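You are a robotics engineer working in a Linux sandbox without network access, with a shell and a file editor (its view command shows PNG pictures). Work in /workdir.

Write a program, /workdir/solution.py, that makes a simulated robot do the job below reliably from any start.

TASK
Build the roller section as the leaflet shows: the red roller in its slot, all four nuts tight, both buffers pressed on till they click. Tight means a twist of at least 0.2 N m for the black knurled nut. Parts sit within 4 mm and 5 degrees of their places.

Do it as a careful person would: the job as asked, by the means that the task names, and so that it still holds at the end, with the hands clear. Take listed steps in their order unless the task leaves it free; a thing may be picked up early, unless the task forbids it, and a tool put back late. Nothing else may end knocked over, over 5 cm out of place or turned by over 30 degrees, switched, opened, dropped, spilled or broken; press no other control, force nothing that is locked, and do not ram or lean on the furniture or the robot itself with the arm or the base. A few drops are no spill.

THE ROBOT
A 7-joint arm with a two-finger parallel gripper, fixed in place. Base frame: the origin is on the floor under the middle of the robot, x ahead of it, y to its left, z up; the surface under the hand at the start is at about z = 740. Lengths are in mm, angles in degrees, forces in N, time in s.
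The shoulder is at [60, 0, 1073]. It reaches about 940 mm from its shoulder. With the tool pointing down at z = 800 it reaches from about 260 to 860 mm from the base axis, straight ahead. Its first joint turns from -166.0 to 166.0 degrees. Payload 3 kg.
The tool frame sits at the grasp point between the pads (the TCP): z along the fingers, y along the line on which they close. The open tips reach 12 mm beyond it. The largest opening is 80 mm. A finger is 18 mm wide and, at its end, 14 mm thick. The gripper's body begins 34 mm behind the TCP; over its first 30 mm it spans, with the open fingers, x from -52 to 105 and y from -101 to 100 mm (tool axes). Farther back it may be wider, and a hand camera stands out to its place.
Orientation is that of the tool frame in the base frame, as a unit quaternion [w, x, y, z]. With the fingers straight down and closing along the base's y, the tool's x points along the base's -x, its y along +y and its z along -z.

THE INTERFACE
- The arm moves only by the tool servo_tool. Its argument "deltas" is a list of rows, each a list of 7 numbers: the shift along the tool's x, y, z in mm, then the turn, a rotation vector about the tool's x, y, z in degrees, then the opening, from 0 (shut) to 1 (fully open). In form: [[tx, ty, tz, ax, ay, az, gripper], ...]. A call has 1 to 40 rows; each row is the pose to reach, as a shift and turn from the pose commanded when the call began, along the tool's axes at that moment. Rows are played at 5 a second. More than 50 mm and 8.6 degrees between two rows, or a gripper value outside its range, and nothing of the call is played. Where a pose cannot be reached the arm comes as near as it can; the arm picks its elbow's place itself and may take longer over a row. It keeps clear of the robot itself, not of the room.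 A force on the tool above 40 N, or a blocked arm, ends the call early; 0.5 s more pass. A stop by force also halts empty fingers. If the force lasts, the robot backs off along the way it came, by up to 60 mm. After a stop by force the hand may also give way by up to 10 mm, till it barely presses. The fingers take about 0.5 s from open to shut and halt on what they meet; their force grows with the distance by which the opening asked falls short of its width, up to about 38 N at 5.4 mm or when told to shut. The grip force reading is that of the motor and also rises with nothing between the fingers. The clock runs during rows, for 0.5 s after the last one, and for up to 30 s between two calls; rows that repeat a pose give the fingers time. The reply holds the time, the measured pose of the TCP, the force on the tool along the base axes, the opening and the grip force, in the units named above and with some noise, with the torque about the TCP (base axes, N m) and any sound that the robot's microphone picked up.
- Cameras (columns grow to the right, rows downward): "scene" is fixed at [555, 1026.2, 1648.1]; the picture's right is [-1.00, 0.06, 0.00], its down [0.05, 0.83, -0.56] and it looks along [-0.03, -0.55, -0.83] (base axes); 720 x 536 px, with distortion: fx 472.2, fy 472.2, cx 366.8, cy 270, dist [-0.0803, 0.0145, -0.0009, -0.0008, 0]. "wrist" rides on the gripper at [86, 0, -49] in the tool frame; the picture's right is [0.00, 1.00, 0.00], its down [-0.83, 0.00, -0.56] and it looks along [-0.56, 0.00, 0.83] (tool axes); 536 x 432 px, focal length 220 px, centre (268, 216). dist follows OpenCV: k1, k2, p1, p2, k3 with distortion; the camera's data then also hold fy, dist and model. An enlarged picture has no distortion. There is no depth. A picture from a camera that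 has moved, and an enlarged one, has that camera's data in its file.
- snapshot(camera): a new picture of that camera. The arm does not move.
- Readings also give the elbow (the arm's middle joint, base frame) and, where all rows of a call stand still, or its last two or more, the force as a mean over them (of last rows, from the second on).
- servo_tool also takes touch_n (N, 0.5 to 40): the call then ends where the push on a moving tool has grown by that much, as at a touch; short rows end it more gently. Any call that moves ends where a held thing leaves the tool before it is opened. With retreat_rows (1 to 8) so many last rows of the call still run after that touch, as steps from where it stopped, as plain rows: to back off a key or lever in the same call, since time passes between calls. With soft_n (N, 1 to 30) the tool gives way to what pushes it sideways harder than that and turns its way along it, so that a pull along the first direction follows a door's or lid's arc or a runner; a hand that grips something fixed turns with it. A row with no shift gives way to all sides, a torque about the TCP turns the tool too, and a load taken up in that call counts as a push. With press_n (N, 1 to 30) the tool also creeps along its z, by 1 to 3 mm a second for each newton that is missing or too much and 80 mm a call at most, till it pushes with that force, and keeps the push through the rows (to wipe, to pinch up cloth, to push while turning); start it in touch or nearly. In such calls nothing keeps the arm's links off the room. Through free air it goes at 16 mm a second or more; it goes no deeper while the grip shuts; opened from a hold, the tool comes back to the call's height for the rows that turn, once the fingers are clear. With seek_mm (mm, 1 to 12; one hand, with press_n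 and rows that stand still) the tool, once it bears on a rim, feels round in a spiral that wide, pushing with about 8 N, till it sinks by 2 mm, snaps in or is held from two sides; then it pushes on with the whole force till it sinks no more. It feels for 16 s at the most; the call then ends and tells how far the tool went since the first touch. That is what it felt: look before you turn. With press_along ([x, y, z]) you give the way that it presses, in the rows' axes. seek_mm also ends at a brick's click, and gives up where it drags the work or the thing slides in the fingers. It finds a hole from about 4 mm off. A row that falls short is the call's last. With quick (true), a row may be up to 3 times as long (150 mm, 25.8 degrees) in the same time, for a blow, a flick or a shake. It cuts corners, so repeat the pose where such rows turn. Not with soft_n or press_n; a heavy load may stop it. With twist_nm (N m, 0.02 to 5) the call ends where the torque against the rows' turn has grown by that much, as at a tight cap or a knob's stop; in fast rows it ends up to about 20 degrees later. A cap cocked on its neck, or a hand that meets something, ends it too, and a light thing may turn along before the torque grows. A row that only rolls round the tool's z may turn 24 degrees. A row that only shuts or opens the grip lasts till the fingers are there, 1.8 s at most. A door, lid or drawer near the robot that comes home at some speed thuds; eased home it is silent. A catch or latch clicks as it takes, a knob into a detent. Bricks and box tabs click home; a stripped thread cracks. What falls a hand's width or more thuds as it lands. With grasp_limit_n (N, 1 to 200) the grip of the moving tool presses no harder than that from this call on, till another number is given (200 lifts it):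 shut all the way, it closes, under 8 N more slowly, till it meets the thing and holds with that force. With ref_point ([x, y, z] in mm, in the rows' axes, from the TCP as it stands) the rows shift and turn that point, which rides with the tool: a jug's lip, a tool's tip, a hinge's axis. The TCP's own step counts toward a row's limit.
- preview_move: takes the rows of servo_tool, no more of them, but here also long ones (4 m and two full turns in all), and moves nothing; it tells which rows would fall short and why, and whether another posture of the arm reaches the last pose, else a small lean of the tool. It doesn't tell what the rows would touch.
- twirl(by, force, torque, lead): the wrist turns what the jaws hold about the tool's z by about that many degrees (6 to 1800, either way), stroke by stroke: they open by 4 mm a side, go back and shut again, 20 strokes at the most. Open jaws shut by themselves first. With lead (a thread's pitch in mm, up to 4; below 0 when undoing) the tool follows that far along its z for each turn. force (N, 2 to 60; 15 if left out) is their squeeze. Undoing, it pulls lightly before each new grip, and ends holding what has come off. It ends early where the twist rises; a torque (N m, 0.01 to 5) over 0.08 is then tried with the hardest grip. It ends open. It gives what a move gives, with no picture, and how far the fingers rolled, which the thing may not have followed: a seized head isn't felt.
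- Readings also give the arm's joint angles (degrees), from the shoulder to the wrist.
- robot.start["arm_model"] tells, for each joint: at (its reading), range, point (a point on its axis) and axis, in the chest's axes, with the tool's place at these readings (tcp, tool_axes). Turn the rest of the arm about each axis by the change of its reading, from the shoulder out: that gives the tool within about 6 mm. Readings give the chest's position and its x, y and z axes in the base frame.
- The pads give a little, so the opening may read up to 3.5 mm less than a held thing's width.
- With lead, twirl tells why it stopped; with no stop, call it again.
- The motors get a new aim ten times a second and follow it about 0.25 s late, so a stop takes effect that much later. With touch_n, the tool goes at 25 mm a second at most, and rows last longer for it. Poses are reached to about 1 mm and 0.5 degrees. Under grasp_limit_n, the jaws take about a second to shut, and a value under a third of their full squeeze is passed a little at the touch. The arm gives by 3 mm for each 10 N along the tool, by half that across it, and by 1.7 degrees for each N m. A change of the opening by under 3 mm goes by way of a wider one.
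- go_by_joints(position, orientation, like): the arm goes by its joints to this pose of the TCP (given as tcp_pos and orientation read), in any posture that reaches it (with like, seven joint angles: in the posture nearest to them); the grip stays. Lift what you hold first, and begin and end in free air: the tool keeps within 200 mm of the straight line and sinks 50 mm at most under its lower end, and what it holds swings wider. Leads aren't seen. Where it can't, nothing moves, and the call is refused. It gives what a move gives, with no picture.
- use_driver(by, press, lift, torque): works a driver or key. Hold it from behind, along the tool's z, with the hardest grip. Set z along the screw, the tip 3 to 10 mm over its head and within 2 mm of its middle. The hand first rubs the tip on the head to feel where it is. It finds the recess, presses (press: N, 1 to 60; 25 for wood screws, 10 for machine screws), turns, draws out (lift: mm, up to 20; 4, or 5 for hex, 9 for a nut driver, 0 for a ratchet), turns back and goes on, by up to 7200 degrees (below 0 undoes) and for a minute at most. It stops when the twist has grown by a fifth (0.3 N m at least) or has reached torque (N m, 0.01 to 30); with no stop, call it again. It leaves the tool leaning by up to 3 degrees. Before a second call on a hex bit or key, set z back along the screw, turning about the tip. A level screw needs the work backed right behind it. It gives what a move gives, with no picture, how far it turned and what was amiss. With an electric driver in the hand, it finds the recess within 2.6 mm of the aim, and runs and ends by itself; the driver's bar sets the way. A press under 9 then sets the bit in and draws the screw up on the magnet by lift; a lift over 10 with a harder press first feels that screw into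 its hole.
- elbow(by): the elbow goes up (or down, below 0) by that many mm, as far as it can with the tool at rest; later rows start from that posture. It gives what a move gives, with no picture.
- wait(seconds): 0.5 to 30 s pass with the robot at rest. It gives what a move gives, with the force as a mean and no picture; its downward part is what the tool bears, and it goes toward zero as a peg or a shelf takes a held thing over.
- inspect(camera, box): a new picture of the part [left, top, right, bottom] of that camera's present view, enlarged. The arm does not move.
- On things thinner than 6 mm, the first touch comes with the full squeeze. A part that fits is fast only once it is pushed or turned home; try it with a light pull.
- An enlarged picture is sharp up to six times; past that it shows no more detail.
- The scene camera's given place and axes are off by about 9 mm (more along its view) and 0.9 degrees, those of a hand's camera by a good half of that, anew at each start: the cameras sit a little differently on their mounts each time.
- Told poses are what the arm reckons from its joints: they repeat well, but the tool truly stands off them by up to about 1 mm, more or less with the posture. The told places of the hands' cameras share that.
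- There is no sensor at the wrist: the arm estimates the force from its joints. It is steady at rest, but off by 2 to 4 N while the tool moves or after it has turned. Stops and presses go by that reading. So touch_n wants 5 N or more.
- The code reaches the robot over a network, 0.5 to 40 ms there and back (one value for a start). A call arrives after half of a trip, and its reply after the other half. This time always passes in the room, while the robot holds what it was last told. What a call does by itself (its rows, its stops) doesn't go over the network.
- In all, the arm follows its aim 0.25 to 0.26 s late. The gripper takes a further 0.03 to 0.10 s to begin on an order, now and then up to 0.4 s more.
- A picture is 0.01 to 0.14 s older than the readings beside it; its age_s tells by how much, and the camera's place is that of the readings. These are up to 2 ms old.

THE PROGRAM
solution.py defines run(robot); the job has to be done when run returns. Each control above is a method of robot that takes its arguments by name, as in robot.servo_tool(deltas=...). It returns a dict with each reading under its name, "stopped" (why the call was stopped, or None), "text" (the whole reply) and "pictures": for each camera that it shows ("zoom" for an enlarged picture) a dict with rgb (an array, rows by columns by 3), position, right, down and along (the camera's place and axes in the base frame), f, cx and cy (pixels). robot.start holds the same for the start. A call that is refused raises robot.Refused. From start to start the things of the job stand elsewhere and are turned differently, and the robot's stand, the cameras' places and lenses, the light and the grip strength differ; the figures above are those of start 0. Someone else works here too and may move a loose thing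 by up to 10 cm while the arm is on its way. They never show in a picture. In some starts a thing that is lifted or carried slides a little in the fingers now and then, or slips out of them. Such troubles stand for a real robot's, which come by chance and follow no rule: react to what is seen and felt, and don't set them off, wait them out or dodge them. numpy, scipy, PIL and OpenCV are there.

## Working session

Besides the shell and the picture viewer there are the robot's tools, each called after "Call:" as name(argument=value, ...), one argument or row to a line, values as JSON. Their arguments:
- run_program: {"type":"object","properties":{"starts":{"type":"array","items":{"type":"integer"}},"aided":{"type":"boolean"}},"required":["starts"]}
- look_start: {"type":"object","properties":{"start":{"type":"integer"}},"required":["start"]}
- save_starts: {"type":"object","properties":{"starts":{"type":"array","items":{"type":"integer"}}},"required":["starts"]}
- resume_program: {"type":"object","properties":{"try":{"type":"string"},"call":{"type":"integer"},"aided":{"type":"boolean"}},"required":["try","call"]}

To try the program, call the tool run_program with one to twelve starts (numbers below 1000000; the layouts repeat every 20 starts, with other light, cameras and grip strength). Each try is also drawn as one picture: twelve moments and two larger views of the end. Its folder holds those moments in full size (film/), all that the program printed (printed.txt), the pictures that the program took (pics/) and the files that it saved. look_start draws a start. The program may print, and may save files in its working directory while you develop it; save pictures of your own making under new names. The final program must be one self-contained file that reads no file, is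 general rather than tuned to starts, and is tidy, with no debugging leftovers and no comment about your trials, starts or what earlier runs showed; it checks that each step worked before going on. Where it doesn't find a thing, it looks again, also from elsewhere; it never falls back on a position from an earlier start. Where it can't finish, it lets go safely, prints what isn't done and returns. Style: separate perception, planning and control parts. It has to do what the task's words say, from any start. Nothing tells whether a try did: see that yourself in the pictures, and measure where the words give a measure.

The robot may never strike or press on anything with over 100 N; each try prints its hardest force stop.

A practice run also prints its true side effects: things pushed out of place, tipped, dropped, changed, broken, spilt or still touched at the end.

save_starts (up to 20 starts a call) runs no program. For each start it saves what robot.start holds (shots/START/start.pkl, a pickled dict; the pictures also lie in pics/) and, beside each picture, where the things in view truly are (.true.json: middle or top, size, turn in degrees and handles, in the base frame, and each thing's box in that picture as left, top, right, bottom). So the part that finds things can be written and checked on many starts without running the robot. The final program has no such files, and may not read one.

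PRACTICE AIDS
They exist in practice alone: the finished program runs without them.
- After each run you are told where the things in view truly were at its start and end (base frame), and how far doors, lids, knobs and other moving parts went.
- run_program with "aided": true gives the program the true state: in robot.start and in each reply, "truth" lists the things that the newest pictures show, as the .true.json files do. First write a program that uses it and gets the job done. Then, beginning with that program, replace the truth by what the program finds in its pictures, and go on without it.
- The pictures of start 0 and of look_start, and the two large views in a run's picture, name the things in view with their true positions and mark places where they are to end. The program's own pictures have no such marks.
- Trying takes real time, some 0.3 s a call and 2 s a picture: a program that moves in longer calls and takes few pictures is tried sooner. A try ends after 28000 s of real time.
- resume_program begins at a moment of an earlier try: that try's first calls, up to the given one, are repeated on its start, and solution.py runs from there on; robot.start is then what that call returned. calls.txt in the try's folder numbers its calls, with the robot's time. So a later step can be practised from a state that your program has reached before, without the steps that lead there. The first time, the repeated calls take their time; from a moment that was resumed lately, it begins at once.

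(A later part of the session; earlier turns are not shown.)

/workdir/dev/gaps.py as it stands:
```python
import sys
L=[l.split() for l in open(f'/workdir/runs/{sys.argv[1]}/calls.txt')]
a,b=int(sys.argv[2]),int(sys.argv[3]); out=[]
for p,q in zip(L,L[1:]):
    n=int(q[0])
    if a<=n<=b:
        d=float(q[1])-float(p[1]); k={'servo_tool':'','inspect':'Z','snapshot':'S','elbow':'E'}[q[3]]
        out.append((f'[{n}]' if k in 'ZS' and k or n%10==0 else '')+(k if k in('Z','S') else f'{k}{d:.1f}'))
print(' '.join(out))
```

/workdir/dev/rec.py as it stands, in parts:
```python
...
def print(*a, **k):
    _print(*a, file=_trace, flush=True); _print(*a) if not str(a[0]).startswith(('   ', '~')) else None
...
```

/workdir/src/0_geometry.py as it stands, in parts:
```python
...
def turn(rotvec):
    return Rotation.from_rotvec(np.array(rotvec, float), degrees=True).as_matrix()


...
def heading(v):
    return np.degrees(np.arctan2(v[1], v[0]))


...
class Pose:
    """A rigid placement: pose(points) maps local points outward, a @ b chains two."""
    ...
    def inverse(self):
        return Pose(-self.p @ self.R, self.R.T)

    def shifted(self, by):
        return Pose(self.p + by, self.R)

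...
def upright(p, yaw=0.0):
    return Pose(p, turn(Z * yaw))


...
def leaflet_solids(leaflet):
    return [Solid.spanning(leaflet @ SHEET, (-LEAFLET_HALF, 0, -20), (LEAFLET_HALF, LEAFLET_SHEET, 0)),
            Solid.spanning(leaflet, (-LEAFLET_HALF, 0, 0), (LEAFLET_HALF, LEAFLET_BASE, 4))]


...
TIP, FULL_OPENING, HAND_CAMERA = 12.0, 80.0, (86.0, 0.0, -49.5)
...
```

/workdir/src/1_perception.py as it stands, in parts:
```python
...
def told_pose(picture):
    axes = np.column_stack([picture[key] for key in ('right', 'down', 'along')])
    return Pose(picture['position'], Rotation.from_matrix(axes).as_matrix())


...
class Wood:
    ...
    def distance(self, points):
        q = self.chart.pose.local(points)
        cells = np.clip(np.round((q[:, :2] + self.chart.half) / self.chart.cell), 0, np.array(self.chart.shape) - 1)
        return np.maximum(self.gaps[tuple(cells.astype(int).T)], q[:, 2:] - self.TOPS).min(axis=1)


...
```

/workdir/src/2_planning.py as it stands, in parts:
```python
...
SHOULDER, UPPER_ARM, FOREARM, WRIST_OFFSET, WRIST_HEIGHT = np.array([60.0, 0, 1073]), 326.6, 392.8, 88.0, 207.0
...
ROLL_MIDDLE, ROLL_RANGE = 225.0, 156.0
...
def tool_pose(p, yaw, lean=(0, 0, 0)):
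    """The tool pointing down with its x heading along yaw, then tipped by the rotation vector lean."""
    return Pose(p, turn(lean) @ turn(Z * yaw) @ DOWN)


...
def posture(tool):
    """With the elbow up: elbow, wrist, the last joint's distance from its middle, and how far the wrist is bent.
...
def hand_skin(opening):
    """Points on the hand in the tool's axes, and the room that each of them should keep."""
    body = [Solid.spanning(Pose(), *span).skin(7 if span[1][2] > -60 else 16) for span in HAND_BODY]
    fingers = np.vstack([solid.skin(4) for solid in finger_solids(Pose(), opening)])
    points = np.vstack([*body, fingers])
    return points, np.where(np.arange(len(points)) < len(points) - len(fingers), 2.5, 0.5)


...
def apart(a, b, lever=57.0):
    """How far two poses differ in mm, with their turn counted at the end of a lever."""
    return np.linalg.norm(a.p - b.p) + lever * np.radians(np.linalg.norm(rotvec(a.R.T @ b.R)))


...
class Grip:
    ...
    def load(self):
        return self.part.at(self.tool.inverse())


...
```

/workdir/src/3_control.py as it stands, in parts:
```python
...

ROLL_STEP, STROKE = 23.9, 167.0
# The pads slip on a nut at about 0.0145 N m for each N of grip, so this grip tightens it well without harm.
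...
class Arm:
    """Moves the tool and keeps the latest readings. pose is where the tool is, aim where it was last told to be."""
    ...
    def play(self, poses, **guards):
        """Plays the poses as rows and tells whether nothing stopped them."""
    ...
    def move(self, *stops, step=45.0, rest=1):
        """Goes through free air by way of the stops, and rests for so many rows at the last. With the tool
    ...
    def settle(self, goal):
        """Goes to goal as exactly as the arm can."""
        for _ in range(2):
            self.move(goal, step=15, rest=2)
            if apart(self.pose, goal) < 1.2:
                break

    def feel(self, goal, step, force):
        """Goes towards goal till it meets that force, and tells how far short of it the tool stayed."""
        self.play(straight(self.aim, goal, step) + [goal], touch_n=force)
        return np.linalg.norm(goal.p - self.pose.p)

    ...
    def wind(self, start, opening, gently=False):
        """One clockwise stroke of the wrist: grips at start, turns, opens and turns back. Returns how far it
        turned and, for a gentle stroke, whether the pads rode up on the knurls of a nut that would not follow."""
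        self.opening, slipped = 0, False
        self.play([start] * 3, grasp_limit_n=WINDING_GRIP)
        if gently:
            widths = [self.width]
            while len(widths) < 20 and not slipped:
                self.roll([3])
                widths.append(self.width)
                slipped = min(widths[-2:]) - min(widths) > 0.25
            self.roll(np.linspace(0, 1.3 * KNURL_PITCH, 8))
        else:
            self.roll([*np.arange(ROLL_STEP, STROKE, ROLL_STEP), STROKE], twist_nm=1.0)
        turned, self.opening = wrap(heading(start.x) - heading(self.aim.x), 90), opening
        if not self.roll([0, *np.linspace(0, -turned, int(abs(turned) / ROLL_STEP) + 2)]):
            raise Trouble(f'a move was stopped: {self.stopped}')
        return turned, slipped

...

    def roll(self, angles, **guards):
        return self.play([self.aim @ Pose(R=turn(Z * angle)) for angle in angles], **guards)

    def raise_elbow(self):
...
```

```bash
cd /workdir; cat > dev/back.py <<'E'
# statistics of the turn-back strokes: duration, residual forces, pose error
import pickle,glob,numpy as np,collections
rows=[]
for f in sorted(glob.glob('/workdir/runs/052_*/log.pkl')+glob.glob('/workdir/runs/046_*/log.pkl')):
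    L=pickle.load(open(f,'rb'))
    for i in range(2,len(L)):
        n,kw,r=L[i]
        if n=='servo_tool' and 'twist_nm' in L[i-1][1]:
            d=r['clock']-L[i-1][2]['clock']
            rows.append((f.split('/')[-2],i,len(kw['deltas']),d,np.linalg.norm(r['force']),np.linalg.norm(np.array(r['tcp_pos'])-L[i-2][2]['tcp_pos']),r['joint angles'],L[i-1][2]['joint angles'],r['tcp_pos']))
d=np.array([r[3] for r in rows]); print(len(rows),np.histogram(d,[0,2.4,2.7,3,3.3,3.6,4,9]))
by=collections.defaultdict(list)
for r in rows: by[r[0]].append(r[3])
for k,v in by.items(): print(k,len(v),round(np.mean(v),2),round(max(v),2))
for r in sorted(rows,key=lambda r:-r[3])[:8]: print(r[0],r[1],r[2],round(r[3],2),round(r[4],1),round(r[5],1),r[7],r[6])
E
python3 dev/back.py
```

```text
1347 (array([ 85, 692, 293, 202,  60,  13,   2]), array([0. , 2.4, 2.7, 3. , 3.3, 3.6, 4. , 9. ]))
046_start124 56 2.89 3.7
046_start125 56 2.68 3.7
046_start126 56 2.68 3.4
046_start127 56 2.64 3.3
046_start128 56 2.77 3.7
046_start130 56 2.59 3.2
046_start131 56 2.85 3.4
046_start132 57 2.68 3.9
046_start133 56 2.75 3.5
046_start135 56 2.74 3.9
046_start136 56 2.69 3.5
046_start138 42 2.75 3.7
052_start139 56 2.72 3.4
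052_start140 56 2.77 3.5
052_start141 56 2.76 3.4
052_start142 56 2.6 3.3
052_start143 73 2.73 3.7
052_start147 56 2.73 3.6
052_start153 56 2.61 3.7
052_start154 56 2.71 3.8
052_start155 56 2.72 3.5
052_start156 55 2.86 3.8
052_start158 56 2.78 3.4
052_start159 56 2.71 4.2
052_start159 705 9 4.2 2.4 1.0 [83.4, 39.7, -26.7, 106.5, 26.4, 40.5, 0.1] [53.7, 35.8, 4.6, 107.4, -4.6, 37.5, -147.0]
052_start159 708 9 4.2 0.8 1.1 [83.7, 39.5, -27.0, 106.8, 26.6, 40.2, 0.3] [53.6, 35.5, 4.7, 107.9, -5.0, 36.9, -146.8]
046_start132 437 9 3.9 0.9 0.2 [71.0, 50.9, -18.8, 82.2, 19.2, 50.0, 7.0] [46.6, 49.6, 12.4, 82.8, -12.1, 48.8, -143.8]
046_start135 711 9 3.9 2.5 1.6 [72.9, 37.1, -15.4, 107.6, 15.4, 37.1, 7.5] [42.5, 37.2, 16.3, 107.4, -16.4, 37.6, -139.2]
052_start154 277 10 3.8 1.7 1.2 [-3.0, 56.4, -26.0, 74.9, 27.1, 54.6, 4.9] [-24.4, 52.7, 3.9, 75.9, -3.4, 51.4, -148.4]
052_start156 367 9 3.8 2.2 2.4 [35.5, 54.2, -11.7, 74.8, 12.0, 52.1, 11.7] [14.3, 55.6, 17.8, 74.0, -18.4, 53.3, -141.2]
046_start124 453 9 3.7 0.8 1.1 [65.5, 50.1, -11.3, 82.8, 11.8, 48.1, 11.1] [41.7, 51.2, 19.0, 82.7, -20.0, 49.2, -138.9]
046_start125 324 9 3.7 1.8 0.6 [47.2, 58.4, -29.0, 73.7, 30.1, 55.3, 2.5] [27.4, 53.5, -0.6, 75.1, 0.6, 51.3, -150.3]
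```

```bash
cd /workdir; cat > solution.py <<'E'
def run(robot):
    print(robot.start['text'])
    from PIL import Image
    r = robot.snapshot(camera='wrist')
E
```

```text
(no output)
```

Call:
resume_program(
  try="053_start152",
  call=398,
)

```text
start 152: the program ran to its end; ended at 638 s after 1 calls; force stops 1, the hardest at 47 N; side effects: none; picture: runs/054_start152/film.png
truly, at the start (base frame, mm): grey drum roller middle [695.0, 90.0, 770.0], turned 135.0 degrees; grey drum roller middle [599.0, 186.0, 770.0], turned 135.0 degrees; grey drum roller middle [827.0, 170.0, 770.0], turned 135.0 degrees; red brake roller middle [647.0, 138.0, 770.0], turned 135.0 degrees; grey drum roller middle [779.0, 218.0, 770.0], turned 135.0 degrees; blue keeper bar middle [396.0, 440.0, 758.0], turned 133.0 degrees; blue keeper bar middle [367.0, 394.0, 758.0], turned 133.0 degrees; black knurled nut middle [383.0, 672.0, 753.0], turned 136.0 degrees; black knurled nut middle [329.0, 704.0, 753.0], turned 131.0 degrees; yellow end buffer middle [294.0, 737.0, 768.0], turned 137.0 degrees; black knurled nut middle [340.0, 629.0, 753.0], turned 135.0 degrees; black knurled nut middle [302.0, 668.0, 753.0], turned 132.0 degrees; yellow end buffer middle [261.0, 708.0, 768.0], turned 135.0 degrees; leaflet middle [314.0, 250.0, 873.0], turned 134.0 degrees
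truly, at the end (base frame, mm): grey drum roller middle [650.0, 349.0, 782.0], turned 135.0 degrees; grey drum roller middle [605.0, 394.0, 782.0], turned 135.0 degrees; grey drum roller middle [560.0, 439.0, 782.0], turned 135.0 degrees; red brake roller middle [514.0, 484.0, 782.0], turned 135.0 degrees; grey drum roller middle [469.0, 530.0, 782.0], turned 135.0 degrees; blue keeper bar middle [591.0, 471.0, 790.0], turned 135.0 degrees; blue keeper bar middle [527.0, 407.0, 791.0], turned 135.0 degrees; black knurled nut middle [722.0, 339.0, 800.0], turned 118.0 degrees; black knurled nut middle [459.0, 602.0, 806.0], turned -8.0 degrees; yellow end buffer middle [294.0, 737.0, 768.0], turned 137.0 degrees; black knurled nut middle [340.0, 629.0, 753.0], turned 135.0 degrees; black knurled nut middle [302.0, 668.0, 753.0], turned 132.0 degrees; yellow end buffer middle [261.0, 708.0, 768.0], turned 135.0 degrees; leaflet middle [314.0, 250.0, 873.0], turned 134.0 degrees
clock: 637.8
tcp_pos: [457.1, 612.0, 819.1]
orientation: [0.009, -0.699, 0.715, 0.004]
force: [2.9, -3.6, 0.3]
moment: [0.09, -0.17, -0.05]
gripper_width: 35.9
gripper_force: 0.0
joint angles: [67.0, 50.5, -12.9, 81.4, 13.6, 48.5, -38.9]
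elbow: [191.9, 263.9, 1211.9]
joints allow a turn about the tool's z of: [170.0, -190.0]
chest position: [0.2, -0.1, 1072.9]
chest axes: [[1.0, 0.0, 0.0], [0.0, 1.0, 0.0001], [0.0, -0.0001, 1.0]]
stops so far: 1, the hardest at 47 N
stopped in row 6: the force on the tool passed its limit at 47 N (the readings are from after the stop); the commanded pose is now the measured one
```

```bash
cd /workdir; cat src/[0-3]*.py > solution.py; cat >> solution.py <<'E'

import time
def run(robot):
    arm = Arm(robot)
    arm.opening = 40
    arm.move(arm.pose.shifted(Z*30), step=10)
    down = tool_pose((459.3, 602.3, 817.0), heading(np.array([459.3,602.3,0]) - SHOULDER) + ROLL_MIDDLE + 105)
    arm.move(down.shifted(Z*30)); arm.opening = 32; arm.settle(down.shifted(Z*15)); arm.feel(down, 3, 7)
    def call(rolls, op, **k):
        t = call.t
        r = robot.servo_tool(deltas=[[0,0,0,0,0,float(a),op/80] for a in rolls], **k)
        call.t = r['clock']; return r, r['clock'] - t
    call.t = 0
    for name, rolls in (('one moving row', [1]), ('0,1', [0, 1]), ('0,0,1', [0, 0, 1]), ('0', [0])):
        for rep in range(6):
            r, d = call([0]*3, 0, grasp_limit_n=30); w0 = r['gripper_width']
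            r, d = call([a * (1 if rep % 2 else -1) for a in rolls], 32)
            out = [(round(d, 1), r['gripper_width'])]; t0 = r['clock'] - d
            for _ in range(3):
                r = robot.wait(seconds=0.5); out.append((round(r['clock'] - t0, 1), r['gripper_width']))
            call.t = r['clock']
            print(name, w0, out)
E
```

```text
(no output)
```

Call:
resume_program(
  try="053_start152",
  call=398,
)

```text
start 152: the program ran to its end; ended at 781 s after 124 calls; force stops 1, the hardest at 47 N; side effects: none; picture: runs/055_start152/film.png
truly, at the start (base frame, mm): grey drum roller middle [695.0, 90.0, 770.0], turned 135.0 degrees; grey drum roller middle [599.0, 186.0, 770.0], turned 135.0 degrees; grey drum roller middle [827.0, 170.0, 770.0], turned 135.0 degrees; red brake roller middle [647.0, 138.0, 770.0], turned 135.0 degrees; grey drum roller middle [779.0, 218.0, 770.0], turned 135.0 degrees; blue keeper bar middle [396.0, 440.0, 758.0], turned 133.0 degrees; blue keeper bar middle [367.0, 394.0, 758.0], turned 133.0 degrees; black knurled nut middle [383.0, 672.0, 753.0], turned 136.0 degrees; black knurled nut middle [329.0, 704.0, 753.0], turned 131.0 degrees; yellow end buffer middle [294.0, 737.0, 768.0], turned 137.0 degrees; black knurled nut middle [340.0, 629.0, 753.0], turned 135.0 degrees; black knurled nut middle [302.0, 668.0, 753.0], turned 132.0 degrees; yellow end buffer middle [261.0, 708.0, 768.0], turned 135.0 degrees; leaflet middle [314.0, 250.0, 873.0], turned 134.0 degrees
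truly, at the end (base frame, mm): grey drum roller middle [650.0, 349.0, 782.0], turned 135.0 degrees; grey drum roller middle [605.0, 394.0, 782.0], turned 135.0 degrees; grey drum roller middle [560.0, 439.0, 782.0], turned 135.0 degrees; red brake roller middle [514.0, 484.0, 782.0], turned 135.0 degrees; grey drum roller middle [469.0, 530.0, 782.0], turned 135.0 degrees; blue keeper bar middle [591.0, 471.0, 790.0], turned 135.0 degrees; blue keeper bar middle [527.0, 407.0, 791.0], turned 135.0 degrees; black knurled nut middle [722.0, 339.0, 800.0], turned 118.0 degrees; black knurled nut middle [459.0, 602.0, 806.0], turned -9.0 degrees; yellow end buffer middle [294.0, 737.0, 768.0], turned 137.0 degrees; black knurled nut middle [340.0, 629.0, 753.0], turned 135.0 degrees; black knurled nut middle [302.0, 668.0, 753.0], turned 132.0 degrees; yellow end buffer middle [261.0, 708.0, 768.0], turned 135.0 degrees; leaflet middle [314.0, 250.0, 873.0], turned 134.0 degrees
one moving row 25.1 [(1.2, 32.1), (2.2, 32.1), (3.2, 32.1), (4.2, 32.1)]
one moving row 25.1 [(1.2, 32.1), (2.2, 32.1), (3.2, 32.1), (4.2, 32.1)]
one moving row 25.1 [(1.2, 32.1), (2.2, 32.1), (3.2, 32.1), (4.2, 32.1)]
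one moving row 25.1 [(1.2, 32.1), (2.3, 32.1), (3.3, 32.1), (4.3, 32.1)]
one moving row 25.4 [(1.2, 32.4), (2.2, 32.4), (3.2, 32.4), (4.2, 32.4)]
one moving row 25.4 [(1.2, 32.4), (2.2, 32.4), (3.3, 32.4), (4.3, 32.4)]
0,1 25.4 [(0.9, 32.4), (1.9, 32.4), (2.9, 32.4), (3.9, 32.4)]
0,1 25.1 [(1.1, 32.1), (2.1, 32.1), (3.1, 32.1), (4.2, 32.1)]
0,1 25.4 [(1.1, 32.4), (2.1, 32.4), (3.1, 32.4), (4.1, 32.4)]
0,1 25.1 [(1.1, 32.1), (2.1, 32.1), (3.1, 32.1), (4.1, 32.1)]
0,1 25.4 [(1.2, 32.4), (2.2, 32.4), (3.2, 32.4), (4.2, 32.4)]
0,1 25.4 [(0.9, 32.4), (1.9, 32.4), (2.9, 32.4), (3.9, 32.4)]
0,0,1 25.4 [(1.3, 32.4), (2.3, 32.4), (3.4, 32.4), (4.4, 32.4)]
0,0,1 25.4 [(1.3, 32.4), (2.3, 32.4), (3.3, 32.4), (4.3, 32.4)]
0,0,1 25.4 [(1.3, 32.4), (2.3, 32.4), (3.3, 32.4), (4.3, 32.4)]
0,0,1 25.4 [(1.3, 32.4), (2.3, 32.4), (3.3, 32.4), (4.3, 32.4)]
0,0,1 25.4 [(1.3, 32.4), (2.3, 32.4), (3.3, 32.4), (4.3, 32.4)]
0,0,1 25.4 [(1.4, 32.4), (2.4, 32.4), (3.4, 32.4), (4.4, 32.4)]
0 25.4 [(1.2, 32.4), (2.2, 32.4), (3.2, 32.4), (4.2, 32.4)]
0 25.4 [(0.9, 32.4), (2.0, 32.4), (3.0, 32.4), (4.0, 32.4)]
0 25.4 [(0.9, 32.4), (1.9, 32.4), (2.9, 32.4), (3.9, 32.4)]
0 25.4 [(0.9, 32.4), (1.9, 32.4), (2.9, 32.4), (4.0, 32.4)]
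0 25.4 [(0.9, 32.4), (1.9, 32.4), (2.9, 32.4), (3.9, 32.4)]
0 25.4 [(0.9, 32.4), (1.9, 32.4), (2.9, 32.4), (3.9, 32.4)]
```

```bash
cd /workdir; cat > dev/back2.py <<'E'
import pickle,glob,numpy as np,collections
for f in sorted(glob.glob('/workdir/runs/052_*/log.pkl'))[:6]:
    L=pickle.load(open(f,'rb')); by=collections.defaultdict(list)
    for i in range(2,len(L)):
        n,kw,r=L[i]
        if n=='servo_tool' and 'twist_nm' in L[i-1][1] and len(kw['deltas'])==9:
            by[L[i-1][2]['gripper_width']].append((round(r['clock']-L[i-1][2]['clock'],1),r['gripper_width']))
    print(f.split('/')[-2])
    for w in sorted(by): print('  ',w,dict(sorted(collections.Counter(by[w]).items())))
E
python3 dev/back2.py
```

```text
052_start139
   24.8 {(2.4, 31.8): 1, (2.5, 31.8): 4, (2.6, 31.8): 3, (2.9, 31.8): 2, (3.1, 31.8): 1, (3.4, 31.8): 2}
   24.9 {(2.5, 31.8): 1, (2.5, 31.9): 2, (2.7, 31.9): 1, (2.9, 31.9): 3, (3.0, 31.9): 1}
   25.0 {(2.5, 31.9): 1, (2.5, 32.0): 1, (2.6, 32.0): 2, (2.9, 32.0): 1}
   25.1 {(2.5, 32.1): 3, (2.6, 32.1): 1, (2.7, 32.0): 1}
   25.2 {(2.3, 32.2): 1, (2.5, 32.2): 3}
   25.3 {(2.4, 32.3): 1, (2.5, 32.3): 2, (2.6, 32.3): 2, (2.7, 32.3): 2, (2.8, 32.3): 1, (3.0, 32.3): 1, (3.1, 32.3): 1}
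   25.4 {(2.5, 32.3): 1, (2.6, 32.5): 2, (2.8, 32.5): 1, (3.1, 32.5): 1, (3.2, 32.5): 1}
052_start140
   24.7 {(2.3, 31.7): 1, (2.5, 31.7): 1}
   25.0 {(2.3, 31.9): 1, (2.4, 31.9): 1, (2.5, 31.9): 3, (2.6, 31.9): 1, (2.7, 31.9): 1, (2.9, 31.9): 2, (3.5, 31.9): 1}
   25.2 {(2.5, 31.9): 2, (2.5, 32.2): 4, (2.6, 32.2): 2, (2.7, 32.2): 1, (2.7, 32.4): 2, (2.9, 32.2): 2, (3.1, 32.2): 3, (3.4, 32.4): 1}
   25.4 {(2.3, 32.4): 1, (2.4, 32.4): 1, (2.5, 32.4): 3, (2.6, 32.4): 1, (2.7, 32.4): 2, (2.9, 31.4): 1, (2.9, 32.4): 3}
   25.7 {(2.3, 31.7): 1, (3.1, 31.7): 1}
   25.9 {(2.7, 31.7): 1}
052_start141
   24.8 {(2.5, 31.7): 3, (2.5, 32.0): 4, (2.6, 32.0): 1, (2.7, 31.7): 1, (2.7, 32.0): 2, (2.9, 31.7): 1, (2.9, 32.0): 5, (3.0, 31.7): 1, (3.0, 32.0): 2, (3.2, 31.7): 1}
   25.2 {(2.5, 32.0): 4, (2.5, 32.4): 2, (2.6, 32.0): 1, (2.6, 32.4): 1, (2.7, 32.4): 2, (2.9, 32.0): 1, (2.9, 32.4): 3, (3.0, 32.0): 1, (3.1, 32.0): 1, (3.2, 32.0): 1, (3.4, 32.0): 1}
   25.6 {(2.5, 31.7): 1, (2.5, 32.4): 5, (2.6, 31.7): 2, (2.6, 32.4): 1, (2.7, 32.4): 2, (2.9, 32.4): 1, (3.1, 31.7): 1}
052_start142
   24.6 {(2.5, 31.6): 2, (2.7, 31.6): 1}
   24.9 {(2.3, 31.9): 2, (2.5, 31.9): 10, (2.6, 31.9): 1, (3.0, 31.9): 1, (3.1, 31.9): 2}
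   25.2 {(2.4, 32.2): 2, (2.5, 32.2): 14, (2.6, 32.2): 2, (2.7, 32.2): 2, (2.8, 32.2): 1, (2.9, 32.2): 2, (3.0, 32.2): 1, (3.3, 32.2): 1}
   25.5 {(2.3, 32.5): 1, (2.5, 31.4): 3, (2.5, 32.5): 3, (2.6, 31.4): 1, (2.6, 32.5): 1}
052_start143
   24.8 {(2.4, 31.7): 1, (2.5, 31.7): 2, (2.6, 31.7): 1, (2.7, 31.7): 2, (2.9, 31.7): 1, (3.1, 31.7): 1}
   25.0 {(2.4, 31.9): 2, (2.5, 31.9): 3, (2.6, 31.9): 9, (2.7, 31.7): 2, (2.7, 31.9): 5, (2.8, 31.9): 1, (2.9, 31.9): 1, (3.0, 31.7): 1, (3.0, 31.9): 2, (3.3, 31.9): 1, (3.4, 31.9): 1}
   25.2 {(2.5, 32.1): 4, (2.6, 32.1): 3, (2.6, 32.3): 3, (2.7, 32.1): 3, (2.7, 32.3): 1, (2.8, 32.3): 1, (2.9, 32.1): 1, (2.9, 32.3): 1, (3.0, 32.1): 2, (3.0, 32.3): 2}
   25.4 {(2.5, 31.5): 1, (2.5, 32.3): 1, (2.5, 32.5): 1, (2.6, 31.5): 1, (2.6, 32.3): 2, (2.6, 32.5): 2, (2.7, 32.5): 1, (2.8, 32.5): 1, (2.9, 31.5): 1}
052_start147
   24.8 {(2.3, 32.0): 1, (2.4, 32.0): 1, (2.5, 31.6): 1, (2.5, 32.0): 8, (2.7, 32.0): 2, (2.8, 32.0): 1, (2.9, 32.0): 2, (3.0, 32.0): 4, (3.1, 32.0): 1, (3.2, 32.0): 1, (3.6, 32.0): 1}
   25.2 {(2.4, 32.0): 1, (2.4, 32.4): 2, (2.5, 32.0): 4, (2.5, 32.4): 4, (2.6, 32.0): 1, (2.6, 32.4): 3, (2.7, 32.0): 2, (2.7, 32.4): 4, (2.8, 32.0): 1, (2.8, 32.4): 1, (2.9, 32.0): 1, (2.9, 32.4): 1, (3.0, 32.4): 3, (3.3, 32.0): 1, (3.4, 32.4): 1}
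```

```bash
cd /workdir; cat src/[0-3]*.py > solution.py; cat >> solution.py <<'E'

def run(robot):
    arm = Arm(robot)
    arm.opening = 40
    arm.move(arm.pose.shifted(Z*30), step=10)
    down = tool_pose((459.3, 602.3, 817.0), heading(np.array([459.3,602.3,0]) - SHOULDER) + ROLL_MIDDLE + 105)
    arm.move(down.shifted(Z*30)); arm.opening = 32; arm.settle(down.shifted(Z*15)); arm.feel(down, 3, 7)
    note = Arm.note
    def spy(self, r):
        note(self, r); self.r = r
    Arm.note = spy
    for step in (23.9, 16.7, 12):
        for touch in (6, 10, 15):
            out = []
            for sign in (1, -1, 1, -1):
                start = down if sign > 0 else down @ Pose(R=turn(Z * 167))
                arm.opening = 32; arm.play([arm.aim] * 2)
                arm.move(start.shifted(Z*20), step=10) if apart(arm.pose, start) > 3 else None
                arm.settle(start)
                arm.opening = 0; arm.play([start] * 3, grasp_limit_n=30); t = arm.r['clock']; q = arm.r['joint angles']
                ok = arm.roll(sign * np.array([*np.arange(step, 167, step), 167]), touch_n=touch)
                out.append((round(arm.r['clock'] - t, 1), round(arm.r['joint angles'][0] - q[0]), '' if ok else arm.stopped[:20]))
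            print(step, touch, out)
E
```

```text
(no output)
```

Call:
resume_program(
  try="053_start152",
  call=398,
)

```text
start 152: the program ran to its end; ended at 953 s after 184 calls; force stops 1, the hardest at 47 N; side effects: section nut is still touched; picture: runs/056_start152/film.png
truly, at the start (base frame, mm): grey drum roller middle [695.0, 90.0, 770.0], turned 135.0 degrees; grey drum roller middle [599.0, 186.0, 770.0], turned 135.0 degrees; grey drum roller middle [827.0, 170.0, 770.0], turned 135.0 degrees; red brake roller middle [647.0, 138.0, 770.0], turned 135.0 degrees; grey drum roller middle [779.0, 218.0, 770.0], turned 135.0 degrees; blue keeper bar middle [396.0, 440.0, 758.0], turned 133.0 degrees; blue keeper bar middle [367.0, 394.0, 758.0], turned 133.0 degrees; black knurled nut middle [383.0, 672.0, 753.0], turned 136.0 degrees; black knurled nut middle [329.0, 704.0, 753.0], turned 131.0 degrees; yellow end buffer middle [294.0, 737.0, 768.0], turned 137.0 degrees; black knurled nut middle [340.0, 629.0, 753.0], turned 135.0 degrees; black knurled nut middle [302.0, 668.0, 753.0], turned 132.0 degrees; yellow end buffer middle [261.0, 708.0, 768.0], turned 135.0 degrees; leaflet middle [314.0, 250.0, 873.0], turned 134.0 degrees
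truly, at the end (base frame, mm): grey drum roller middle [650.0, 349.0, 782.0], turned 135.0 degrees; grey drum roller middle [605.0, 394.0, 782.0], turned 135.0 degrees; grey drum roller middle [560.0, 439.0, 782.0], turned 135.0 degrees; red brake roller middle [514.0, 484.0, 782.0], turned 135.0 degrees; grey drum roller middle [469.0, 530.0, 782.0], turned 135.0 degrees; blue keeper bar middle [591.0, 471.0, 790.0], turned 135.0 degrees; blue keeper bar middle [527.0, 407.0, 791.0], turned 135.0 degrees; black knurled nut middle [722.0, 339.0, 800.0], turned 118.0 degrees; black knurled nut middle [459.0, 602.0, 806.0], turned 163.0 degrees; yellow end buffer middle [294.0, 737.0, 768.0], turned 137.0 degrees; black knurled nut middle [340.0, 629.0, 753.0], turned 135.0 degrees; black knurled nut middle [302.0, 668.0, 753.0], turned 132.0 degrees; yellow end buffer middle [261.0, 708.0, 768.0], turned 135.0 degrees; leaflet middle [314.0, 250.0, 873.0], turned 134.0 degrees
23.9 6 [(1.7, 13, 'stopped in row 6: th'), (1.7, -13, 'stopped in row 6: th'), (1.4, 8, 'stopped in row 4: th'), (1.5, -11, 'stopped in row 5: th')]
23.9 10 [(1.9, 23, ''), (1.9, -24, ''), (1.9, 17, 'stopped in row 7: th'), (1.9, -24, '')]
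23.9 15 [(1.9, 24, ''), (2.1, -24, ''), (1.9, 24, ''), (2.1, -24, '')]
16.7 6 [(1.7, 9, 'stopped in row 6: th'), (1.4, -6, 'stopped in row 4: th'), (1.7, 10, 'stopped in row 6: th'), (1.7, -9, 'stopped in row 5: th')]
16.7 10 [(2.2, 17, 'stopped in row 9: th'), (2.7, -24, ''), (2.1, 14, 'stopped in row 8: th'), (2.7, -24, '')]
16.7 15 [(2.7, 24, ''), (2.7, -25, ''), (2.7, 24, ''), (2.7, -25, '')]
12 6 [(2.4, 13, 'stopped in row 10: t'), (1.2, -3, 'stopped in row 3: th'), (2.7, 16, 'stopped in row 11: t'), (3.6, -22, 'stopped in row 14: t')]
12 10 [(3.0, 16, 'stopped in row 12: t'), (3.3, -24, ''), (3.2, 19, 'stopped in row 13: t'), (3.6, -23, 'stopped in row 14: t')]
12 15 [(3.4, 23, ''), (3.3, -24, ''), (3.3, 23, ''), (3.4, -23, '')]
```

```bash
cd /workdir; cat src/[0-3]*.py > solution.py; cat >> solution.py <<'E'

def run(robot):
    arm = Arm(robot)
    arm.opening = 40
    arm.move(arm.pose.shifted(Z*30), step=10)
    down = tool_pose((459.3, 602.3, 812.0), heading(np.array([459.3,602.3,0]) - SHOULDER) + ROLL_MIDDLE + 105)
    arm.move(down.shifted(Z*30)); arm.opening = 32; arm.settle(down.shifted(Z*15)); arm.feel(down, 3, 7)
    note = Arm.note
    def spy(self, r):
        note(self, r); self.r = r
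    Arm.note = spy
    for rise in (0, 12):
        for off in (-1, 0, 1, 2, 3):
            out = []
            for sign in (1, -1):
                start = (down if sign > 0 else down @ Pose(R=turn(Z * 167))).shifted(-X * off + Z * rise)
                arm.move(Pose((*arm.pose.p[:2], 840), arm.pose.R), step=10); arm.move(start.shifted(Z*25)); arm.feel(start, 3, 7); arm.settle(start)
                ok = arm.roll(sign * np.array([*np.arange(6, 167, 6), 167]), touch_n=8)
                out.append('free' if ok else (arm.stopped[:20], arm.r['joint angles'][6], arm.r['force'], round(heading(arm.pose.y)), arm.r['gripper_width']))
            print(rise, off, out)
    arm.move(Pose((*arm.pose.p[:2], 860), arm.pose.R), step=10)
E
```

```text
(no output)
```

Call:
resume_program(
  try="053_start152",
  call=398,
)

```text
start 152: the program ran to its end; ended at 902 s after 105 calls; force stops 1, the hardest at 47 N; side effects: none; picture: runs/057_start152/film.png
truly, at the start (base frame, mm): grey drum roller middle [695.0, 90.0, 770.0], turned 135.0 degrees; grey drum roller middle [599.0, 186.0, 770.0], turned 135.0 degrees; grey drum roller middle [827.0, 170.0, 770.0], turned 135.0 degrees; red brake roller middle [647.0, 138.0, 770.0], turned 135.0 degrees; grey drum roller middle [779.0, 218.0, 770.0], turned 135.0 degrees; blue keeper bar middle [396.0, 440.0, 758.0], turned 133.0 degrees; blue keeper bar middle [367.0, 394.0, 758.0], turned 133.0 degrees; black knurled nut middle [383.0, 672.0, 753.0], turned 136.0 degrees; black knurled nut middle [329.0, 704.0, 753.0], turned 131.0 degrees; yellow end buffer middle [294.0, 737.0, 768.0], turned 137.0 degrees; black knurled nut middle [340.0, 629.0, 753.0], turned 135.0 degrees; black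 knurled nut middle [302.0, 668.0, 753.0], turned 132.0 degrees; yellow end buffer middle [261.0, 708.0, 768.0], turned 135.0 degrees; leaflet middle [314.0, 250.0, 873.0], turned 134.0 degrees
truly, at the end (base frame, mm): grey drum roller middle [650.0, 349.0, 782.0], turned 135.0 degrees; grey drum roller middle [605.0, 394.0, 782.0], turned 135.0 degrees; grey drum roller middle [560.0, 439.0, 782.0], turned 135.0 degrees; red brake roller middle [514.0, 484.0, 782.0], turned 135.0 degrees; grey drum roller middle [469.0, 530.0, 782.0], turned 135.0 degrees; blue keeper bar middle [591.0, 471.0, 790.0], turned 135.0 degrees; blue keeper bar middle [527.0, 407.0, 791.0], turned 135.0 degrees; black knurled nut middle [722.0, 339.0, 800.0], turned 118.0 degrees; black knurled nut middle [459.0, 602.0, 806.0], turned -8.0 degrees; yellow end buffer middle [294.0, 737.0, 768.0], turned 137.0 degrees; black knurled nut middle [340.0, 629.0, 753.0], turned 135.0 degrees; black knurled nut middle [302.0, 668.0, 753.0], turned 132.0 degrees; yellow end buffer middle [261.0, 708.0, 768.0], turned 135.0 degrees; leaflet middle [314.0, 250.0, 873.0], turned 134.0 degrees
0 -1 ['free', 'free']
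0 0 ['free', 'free']
0 1 ['free', 'free']
0 2 ['free', 'free']
0 3 ['free', ('stopped in row 7: th', -24.8, [1.0, -0.1, -2.7], 162, 32.9)]
12 -1 ['free', 'free']
12 0 ['free', 'free']
12 1 ['free', 'free']
12 2 ['free', 'free']
12 3 ['free', 'free']
```

```bash
cd /workdir; python3 - <<'E'
p='src/3_control.py'; s=open(p).read()
def rep(a,b):
    global s
    assert s.count(a)==1,a
    s=s.replace(a,b)
rep("ROLL_STEP, STROKE = 23.9, 167.0","ROLL_STEP, STROKE, RETURN_LIFT = 23.9, 167.0, 12.0")
rep('''        """One clockwise stroke of the wrist: grips at start, turns, opens and turns back. Returns how far it
        turned and, for a gentle stroke, whether the pads rode up on the knurls of a nut that would not follow."""''',
'''        """One clockwise stroke of the wrist: grips at start, turns, opens and turns back, lifted clear of the pins.
        Returns how far it turned and, for a gentle stroke, whether the pads rode up on the knurls of a nut that
        would not follow."""''')
rep('''        if not self.roll([0, *np.linspace(0, -turned, int(abs(turned) / ROLL_STEP) + 2)]):
''','''        back = np.linspace(0, -turned, int(abs(turned) / ROLL_STEP) + 2)
        if not self.roll([0, 0, *back, -turned, -turned], RETURN_LIFT * np.r_[0, 0, np.ones(len(back)), 0.4, 0]):
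''')
rep('''    def roll(self, angles, **guards):
        return self.play([self.aim @ Pose(R=turn(Z * angle)) for angle in angles], **guards)
''','''    def roll(self, angles, lifts=0, **guards):
        steps = [Pose(-Z * lift, turn(Z * angle)) for angle, lift in np.broadcast(angles, lifts)]
        return self.play([self.aim @ step for step in steps], **guards)
''')
open(p,'w').write(s)
E
cat > solution.py <<'E'
def run(robot):
    print(robot.start['text'])
E
python3 dev/gaps.py 053_start145 470 880
```

```text
[470]1.1 2.3 2.6 1.1 0.7 0.8 0.7 0.7 0.8 0.7 [480]0.7 0.8 0.7 0.8 0.7 2.1 2.0 1.1 0.7 0.8 [490]0.7 0.8 1.4 0.8 0.7 0.8 0.7 0.7 0.8 0.7 [500]0.9 0.9 1.5 0.7 0.7 0.8 0.7 2.2 2.3 1.1 [510]2.1 2.5 1.3 0.8 0.7 0.7 0.8 0.7 0.7 0.8 [520]0.7 0.9 0.7 0.7 0.8 2.1 2.1 1.2 0.7 0.8 [530]2.1 1.5 1.4 0.7 0.7 2.2 1.5 2.5 [538]Z 3.3 [540]Z 2.0 [542]Z 2.4 2.7 [545]S 2.6 1.3 1.8 12.0 [550]1.1 4.3 4.9 [553]S 2.6 [555]S 4.0 [557]S [558]S 14.5 [560]Z 1.9 [562]Z 2.0 1.5 3.2 2.8 1.5 3.1 2.0 [570]2.3 [571]Z 1.9 [573]Z 4.4 2.7 [576]S 2.4 1.3 1.8 [580]8.7 1.5 1.1 [583]Z 1.1 2.3 2.9 1.3 2.5 4.9 [590]Z 2.0 2.5 1.4 2.9 2.7 1.4 2.1 1.2 2.4 [600]Z 2.0 [602]Z 7.7 1.1 2.7 [606]S 2.6 1.3 1.8 [610]6.1 E1.0 2.9 2.9 E1.6 2.9 1.6 1.1 [618]Z 1.1 [620]1.2 3.1 1.3 2.6 3.0 1.3 [626]Z 1.7 [628]Z 1.2 [630]2.7 [631]S 2.4 1.3 1.8 12.2 1.1 4.2 5.6 [639]S [640]3.6 [641]S 2.6 [643]S [644]S 16.6 [646]Z 2.0 [648]Z 6.1 [650]1.5 3.1 2.3 1.6 3.7 1.9 4.0 [657]Z 1.8 [659]Z [660]4.9 1.5 3.2 2.2 1.5 3.6 1.9 3.0 [668]Z 1.8 [670]Z 3.5 2.7 [673]S 2.6 1.3 1.8 7.0 1.2 2.2 [680]4.0 [681]Z 1.1 1.0 3.6 [685]S 2.6 [687]S 4.0 E1.0 [690]S [691]S 9.9 [693]Z 2.0 [695]Z 3.5 2.7 [698]S 2.4 [700]1.1 2.0 1.1 2.7 3.6 [705]S 3.6 [707]S 2.6 [709]S [710]S 15.0 [712]Z 1.9 [714]Z 4.0 E0.9 2.7 [718]S 2.2 [720]1.1 2.0 1.1 2.7 6.4 [725]S 2.6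 [727]S 4.0 [729]S [730]S 14.1 [732]Z 1.8 [734]Z 3.8 2.7 [737]S 2.4 1.4 [740]1.7 2.6 E0.9 1.5 1.2 [745]Z 1.2 2.5 1.2 2.5 [750]4.5 [751]Z 2.0 2.1 1.1 2.0 2.6 1.2 1.9 2.6 [760]1.1 1.9 2.6 1.1 1.9 2.6 1.1 1.9 2.6 1.1 [770]2.1 2.7 1.1 2.0 2.3 1.1 2.0 2.3 1.1 2.0 [780]2.5 1.2 2.0 2.5 1.2 2.7 2.3 1.1 2.1 3.1 [790]1.2 2.0 3.3 1.9 1.9 3.3 1.1 0.8 0.7 0.8 [800]0.7 2.1 1.8 1.1 0.7 0.8 0.7 0.7 2.2 1.7 [810]1.2 0.7 0.7 0.8 0.7 0.7 0.8 0.7 0.7 0.8 [820]0.7 0.7 0.8 0.7 0.8 2.1 1.9 2.6 [828]Z 3.9 [830]Z 2.0 [832]Z 1.4 1.6 3.1 2.5 1.5 3.4 1.9 [840]1.9 [841]Z 2.0 [843]Z 1.3 2.6 [846]S 2.5 1.4 1.7 [850]5.1 1.6 1.1 [853]Z 1.2 2.9 1.3 2.6 3.4 [859]Z [860]2.0 2.1 1.4 1.9 2.5 1.2 1.9 2.5 1.2 2.0 [870]2.5 1.2 1.9 2.8 1.1 2.0 2.9 1.1 2.0 2.5 [880]1.2
```

Call:
resume_program(
  try="053_start151",
  call=551,
)

```text
start 151: the program ran to its end; ended at 875 s after 0 calls; force stops 1, the hardest at 40 N; side effects: section nut is still touched; picture: runs/058_start151/film.png
truly, at the start (base frame, mm): grey drum roller middle [695.0, 90.0, 770.0], turned 135.0 degrees; grey drum roller middle [599.0, 186.0, 770.0], turned 135.0 degrees; grey drum roller middle [827.0, 170.0, 770.0], turned 135.0 degrees; red brake roller middle [647.0, 138.0, 770.0], turned 135.0 degrees; grey drum roller middle [779.0, 218.0, 770.0], turned 135.0 degrees; blue keeper bar middle [445.0, 422.0, 758.0], turned 134.0 degrees; blue keeper bar middle [388.0, 369.0, 758.0], turned 133.0 degrees; black knurled nut middle [383.0, 671.0, 753.0], turned 135.0 degrees; black knurled nut middle [338.0, 690.0, 753.0], turned 135.0 degrees; yellow end buffer middle [319.0, 746.0, 768.0], turned 139.0 degrees; black knurled nut middle [351.0, 642.0, 753.0], turned 133.0 degrees; black knurled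 nut middle [279.0, 679.0, 753.0], turned 123.0 degrees; yellow end buffer middle [258.0, 723.0, 768.0], turned 138.0 degrees; leaflet middle [336.0, 215.0, 873.0], turned 135.0 degrees
truly, at the end (base frame, mm): grey drum roller middle [650.0, 348.0, 782.0], turned 135.0 degrees; grey drum roller middle [604.0, 394.0, 782.0], turned 135.0 degrees; grey drum roller middle [559.0, 439.0, 782.0], turned 135.0 degrees; red brake roller middle [514.0, 485.0, 782.0], turned 135.0 degrees; grey drum roller middle [469.0, 530.0, 782.0], turned 135.0 degrees; blue keeper bar middle [592.0, 470.0, 790.0], turned 135.0 degrees; blue keeper bar middle [527.0, 406.0, 790.0], turned 135.0 degrees; black knurled nut middle [722.0, 339.0, 800.0], turned 116.0 degrees; black knurled nut middle [459.0, 602.0, 800.0], turned 114.0 degrees; yellow end buffer middle [319.0, 746.0, 768.0], turned 139.0 degrees; black knurled nut middle [658.0, 275.0, 800.0], turned 99.0 degrees; black knurled nut middle [279.0, 679.0, 753.0], turned 123.0 degrees; yellow end buffer middle [258.0, 723.0, 768.0], turned 138.0 degrees; leaflet middle [336.0, 215.0, 873.0], turned 135.0 degrees
clock: 875.2
tcp_pos: [657.9, 275.1, 811.5]
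orientation: [0.001, 0.999, -0.05, 0.001]
force: [-0.7, 0.5, -0.9]
moment: [-0.18, 0.05, -0.11]
gripper_width: 24.7
gripper_force: 29.8
joint angles: [15.1, 40.0, 10.4, 101.5, -10.7, 39.4, -142.9]
elbow: [311.9, 83.3, 1263.1]
joints allow a turn about the tool's z of: [300.0, -90.0]
chest position: [-0.0, 0.1, 1073.0]
chest axes: [[1.0, 0.0, 0.0], [0.0, 1.0, 0.0], [0.0, 0.0, 1.0]]
stops so far: 1, the hardest at 40 N
stopped in row 2: the force on the tool passed its limit at 40 N (the readings are from after the stop); the commanded pose is now the measured one
```

```bash
cd /workdir; ls runs/053_start145/pics | grep "scene.png"; python3 - <<'E'
import cv2,numpy as np,glob
fs=sorted(glob.glob('/workdir/runs/053_start145/pics/*_scene.png'))
ims=[cv2.imread(f) for f in fs]
sel=[(f,i) for f,i in zip(fs,ims) if i.shape[1]==720]
print([f[-13:] for f,_ in sel])
E
```

```text
000_scene.png
002_scene.png
034_scene.png
037_scene.png
061_scene.png
298_scene.png
605_scene.png
694_scene.png
742_scene.png
761_scene.png
781_scene.png
['000_scene.png', '002_scene.png', '034_scene.png', '037_scene.png', '061_scene.png', '298_scene.png', '605_scene.png', '694_scene.png', '742_scene.png', '761_scene.png', '781_scene.png']
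```

```bash
cd /workdir; python3 - <<'E'
import cv2,numpy as np,glob
fs=sorted(glob.glob('/workdir/runs/053_start145/pics/*_scene.png'))
ims=[cv2.imread(f) for f in fs]
pick=[2,5,6,7,8,10]
tiles=[]
for k in pick:
    im=ims[k][140:400,280:600].copy(); im=cv2.resize(im,None,fx=1.6,fy=1.6,interpolation=cv2.INTER_CUBIC)
    for x in range(0,512,64): cv2.line(im,(x,0),(x,415),(255,255,0),1)
    cv2.putText(im,fs[k][-13:-10],(5,25),0,0.8,(0,0,255),2); tiles.append(im)
cv2.imwrite('/tmp/a.png',np.vstack([np.hstack(tiles[:3]),np.hstack(tiles[3:])]))
E
```

```text
(no output)
```

View /tmp/a.png

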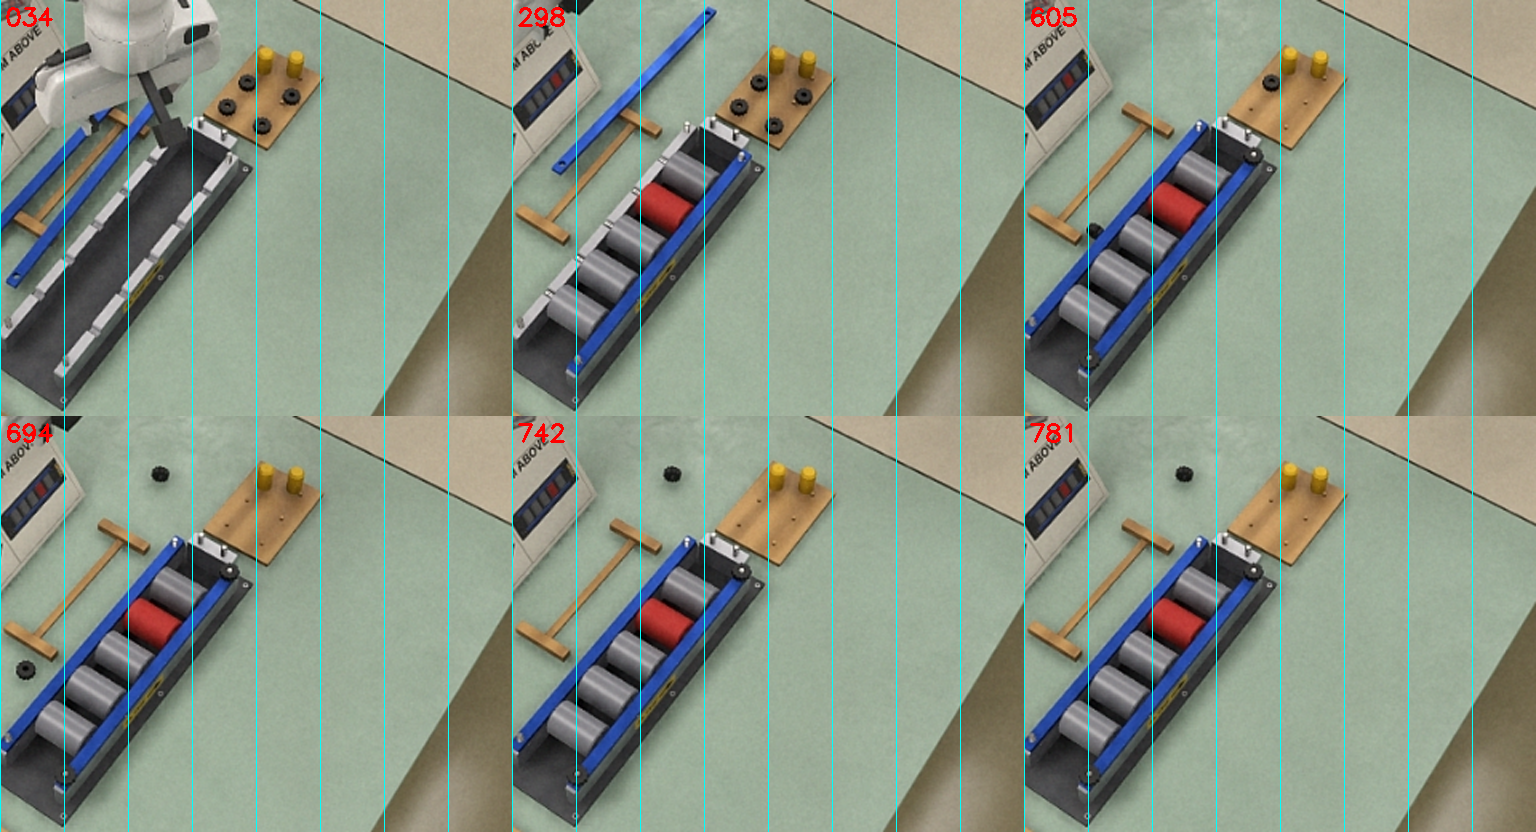

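```bash
cd /workdir; cat src/[0-3]*.py > /tmp/lib.py; python3 - <<'E'
import sys,json,glob,numpy as np,cv2
sys.path.insert(0,'/tmp'); from lib import *
np.set_printoptions(precision=1,suppress=True)
leaf=upright((409.9,288.8,740),135)
tiles=[]
for f in sorted(glob.glob('/workdir/runs/053_start145/pics/*.json')):
    n=int(f.split('/')[-1][:3])
    if 605<n<694 and 'scene' not in f:
        j=json.load(open(f)); cam=told_pose(j)
        R=np.column_stack([(0,1,0),(-.829,0,-.559),(-.559,0,.829)])
        tool=cam@Pose(HAND_CAMERA,Rotation.from_matrix(R).as_matrix()).inverse()
        a=posture(tool); js=(SHOULDER,a[0],a[1],tool.p-WRIST_HEIGHT*tool.z)
        links=np.vstack([np.linspace(p,q,15) for p,q in zip(js,js[1:])])
        sk,_=hand_skin(40)
        print(n,f[-10:-5],tool.p,'z',np.round(tool.z,2).tolist(),'x',np.round(tool.x,2).tolist(),'link',round(leaflet_solids(leaf)[0].distance(links).min()),'hand',round(leaflet_solids(leaf)[0].distance(tool(sk)).min()),'bend',round(a[3]))
E
```

```text
607 _zoom [570.1 429.3 868.8] z [-0.0, 0.0, -1.0] x [0.71, -0.71, -0.0] link 205 hand 176 bend 45
609 _zoom [506.7 366.2 869. ] z [-0.0, 0.0, -1.0] x [0.71, -0.71, -0.0] link 173 hand 97 bend 37
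618 _zoom [555.5 442.  860.2] z [-0.0, -0.0, -1.0] x [0.71, -0.71, -0.0] link 201 hand 171 bend 44
620 _zoom [491.8 378.3 860.9] z [-0.0, 0.0, -1.0] x [0.71, -0.71, -0.0] link 167 hand 92 bend 35
623 wrist [497.8 377.5 782.8] z [0.12, 0.13, -0.98] x [-0.69, -0.7, -0.18] link 103 hand 40 bend 11
631 _zoom [657.4 273.4 832.2] z [0.12, 0.13, -0.98] x [-0.69, -0.7, -0.18] link 149 hand 98 bend 26
638 _zoom [659.1 274.6 863.6] z [-0.0, 0.0, -1.0] x [1.0, -0.09, -0.0] link 187 hand 137 bend 44
648 _zoom [715.4 331.4 915.2] z [-0.01, -0.0, -1.0] x [0.71, -0.7, -0.0] link 215 hand 228 bend 60
650 _zoom [651.8 267.  915.7] z [-0.0, 0.0, -1.0] x [0.71, -0.71, -0.0] link 214 hand 148 bend 48
655 wrist [676.3 256.7 826.3] z [-0.5, 0.5, -0.71] x [0.5, -0.5, -0.71] link 135 hand 110 bend 83
667 _zoom [221.8 550.  778.5] z [0.67, -0.21, -0.71] x [0.68, -0.21, 0.71] link 135 hand 63 bend 57
675 _zoom [358.2 722.7 870.2] z [0.0, 0.0, -1.0] x [0.71, -0.7, -0.0] link 157 hand 249 bend 64
677 _zoom [294.  660.5 870.3] z [0.0, 0.0, -1.0] x [0.71, -0.71, -0.0] link 189 hand 181 bend 49
680 wrist [301.3 667.2 791.1] z [0.0, 0.0, -1.0] x [0.71, -0.71, -0.0] link 147 hand 158 bend 44
689 wrist [ 633.4  237.2 1080.6] z [0.0, 0.0, -1.0] x [-0.92, -0.39, -0.01] link 297 hand 194 bend 66
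691 wrist [ 263.4  549.7 1079.9] z [0.0, 0.0, -1.0] x [-0.35, -0.94, -0.0] link 301 hand 170 bend 64
693 wrist [ 418.3  366.8 1080.2] z [0.0, -0.0, -1.0] x [-0.7, -0.72, -0.0] link 301 hand 148 bend 62
```

```bash
cd /workdir; python3 - <<'E'
import cv2,numpy as np,glob
t=[]
for n in ('623','655','667','680'):
    f=glob.glob(f'/workdir/runs/053_start145/pics/{n}_*.png')[0]; im=cv2.imread(f); cv2.putText(im,n,(5,25),0,0.8,(0,0,255),2); t.append(im)
cv2.imwrite('/tmp/a.png',np.vstack([np.hstack(t[:2]),np.hstack(t[2:])]))
E
```

```text
(no output)
```

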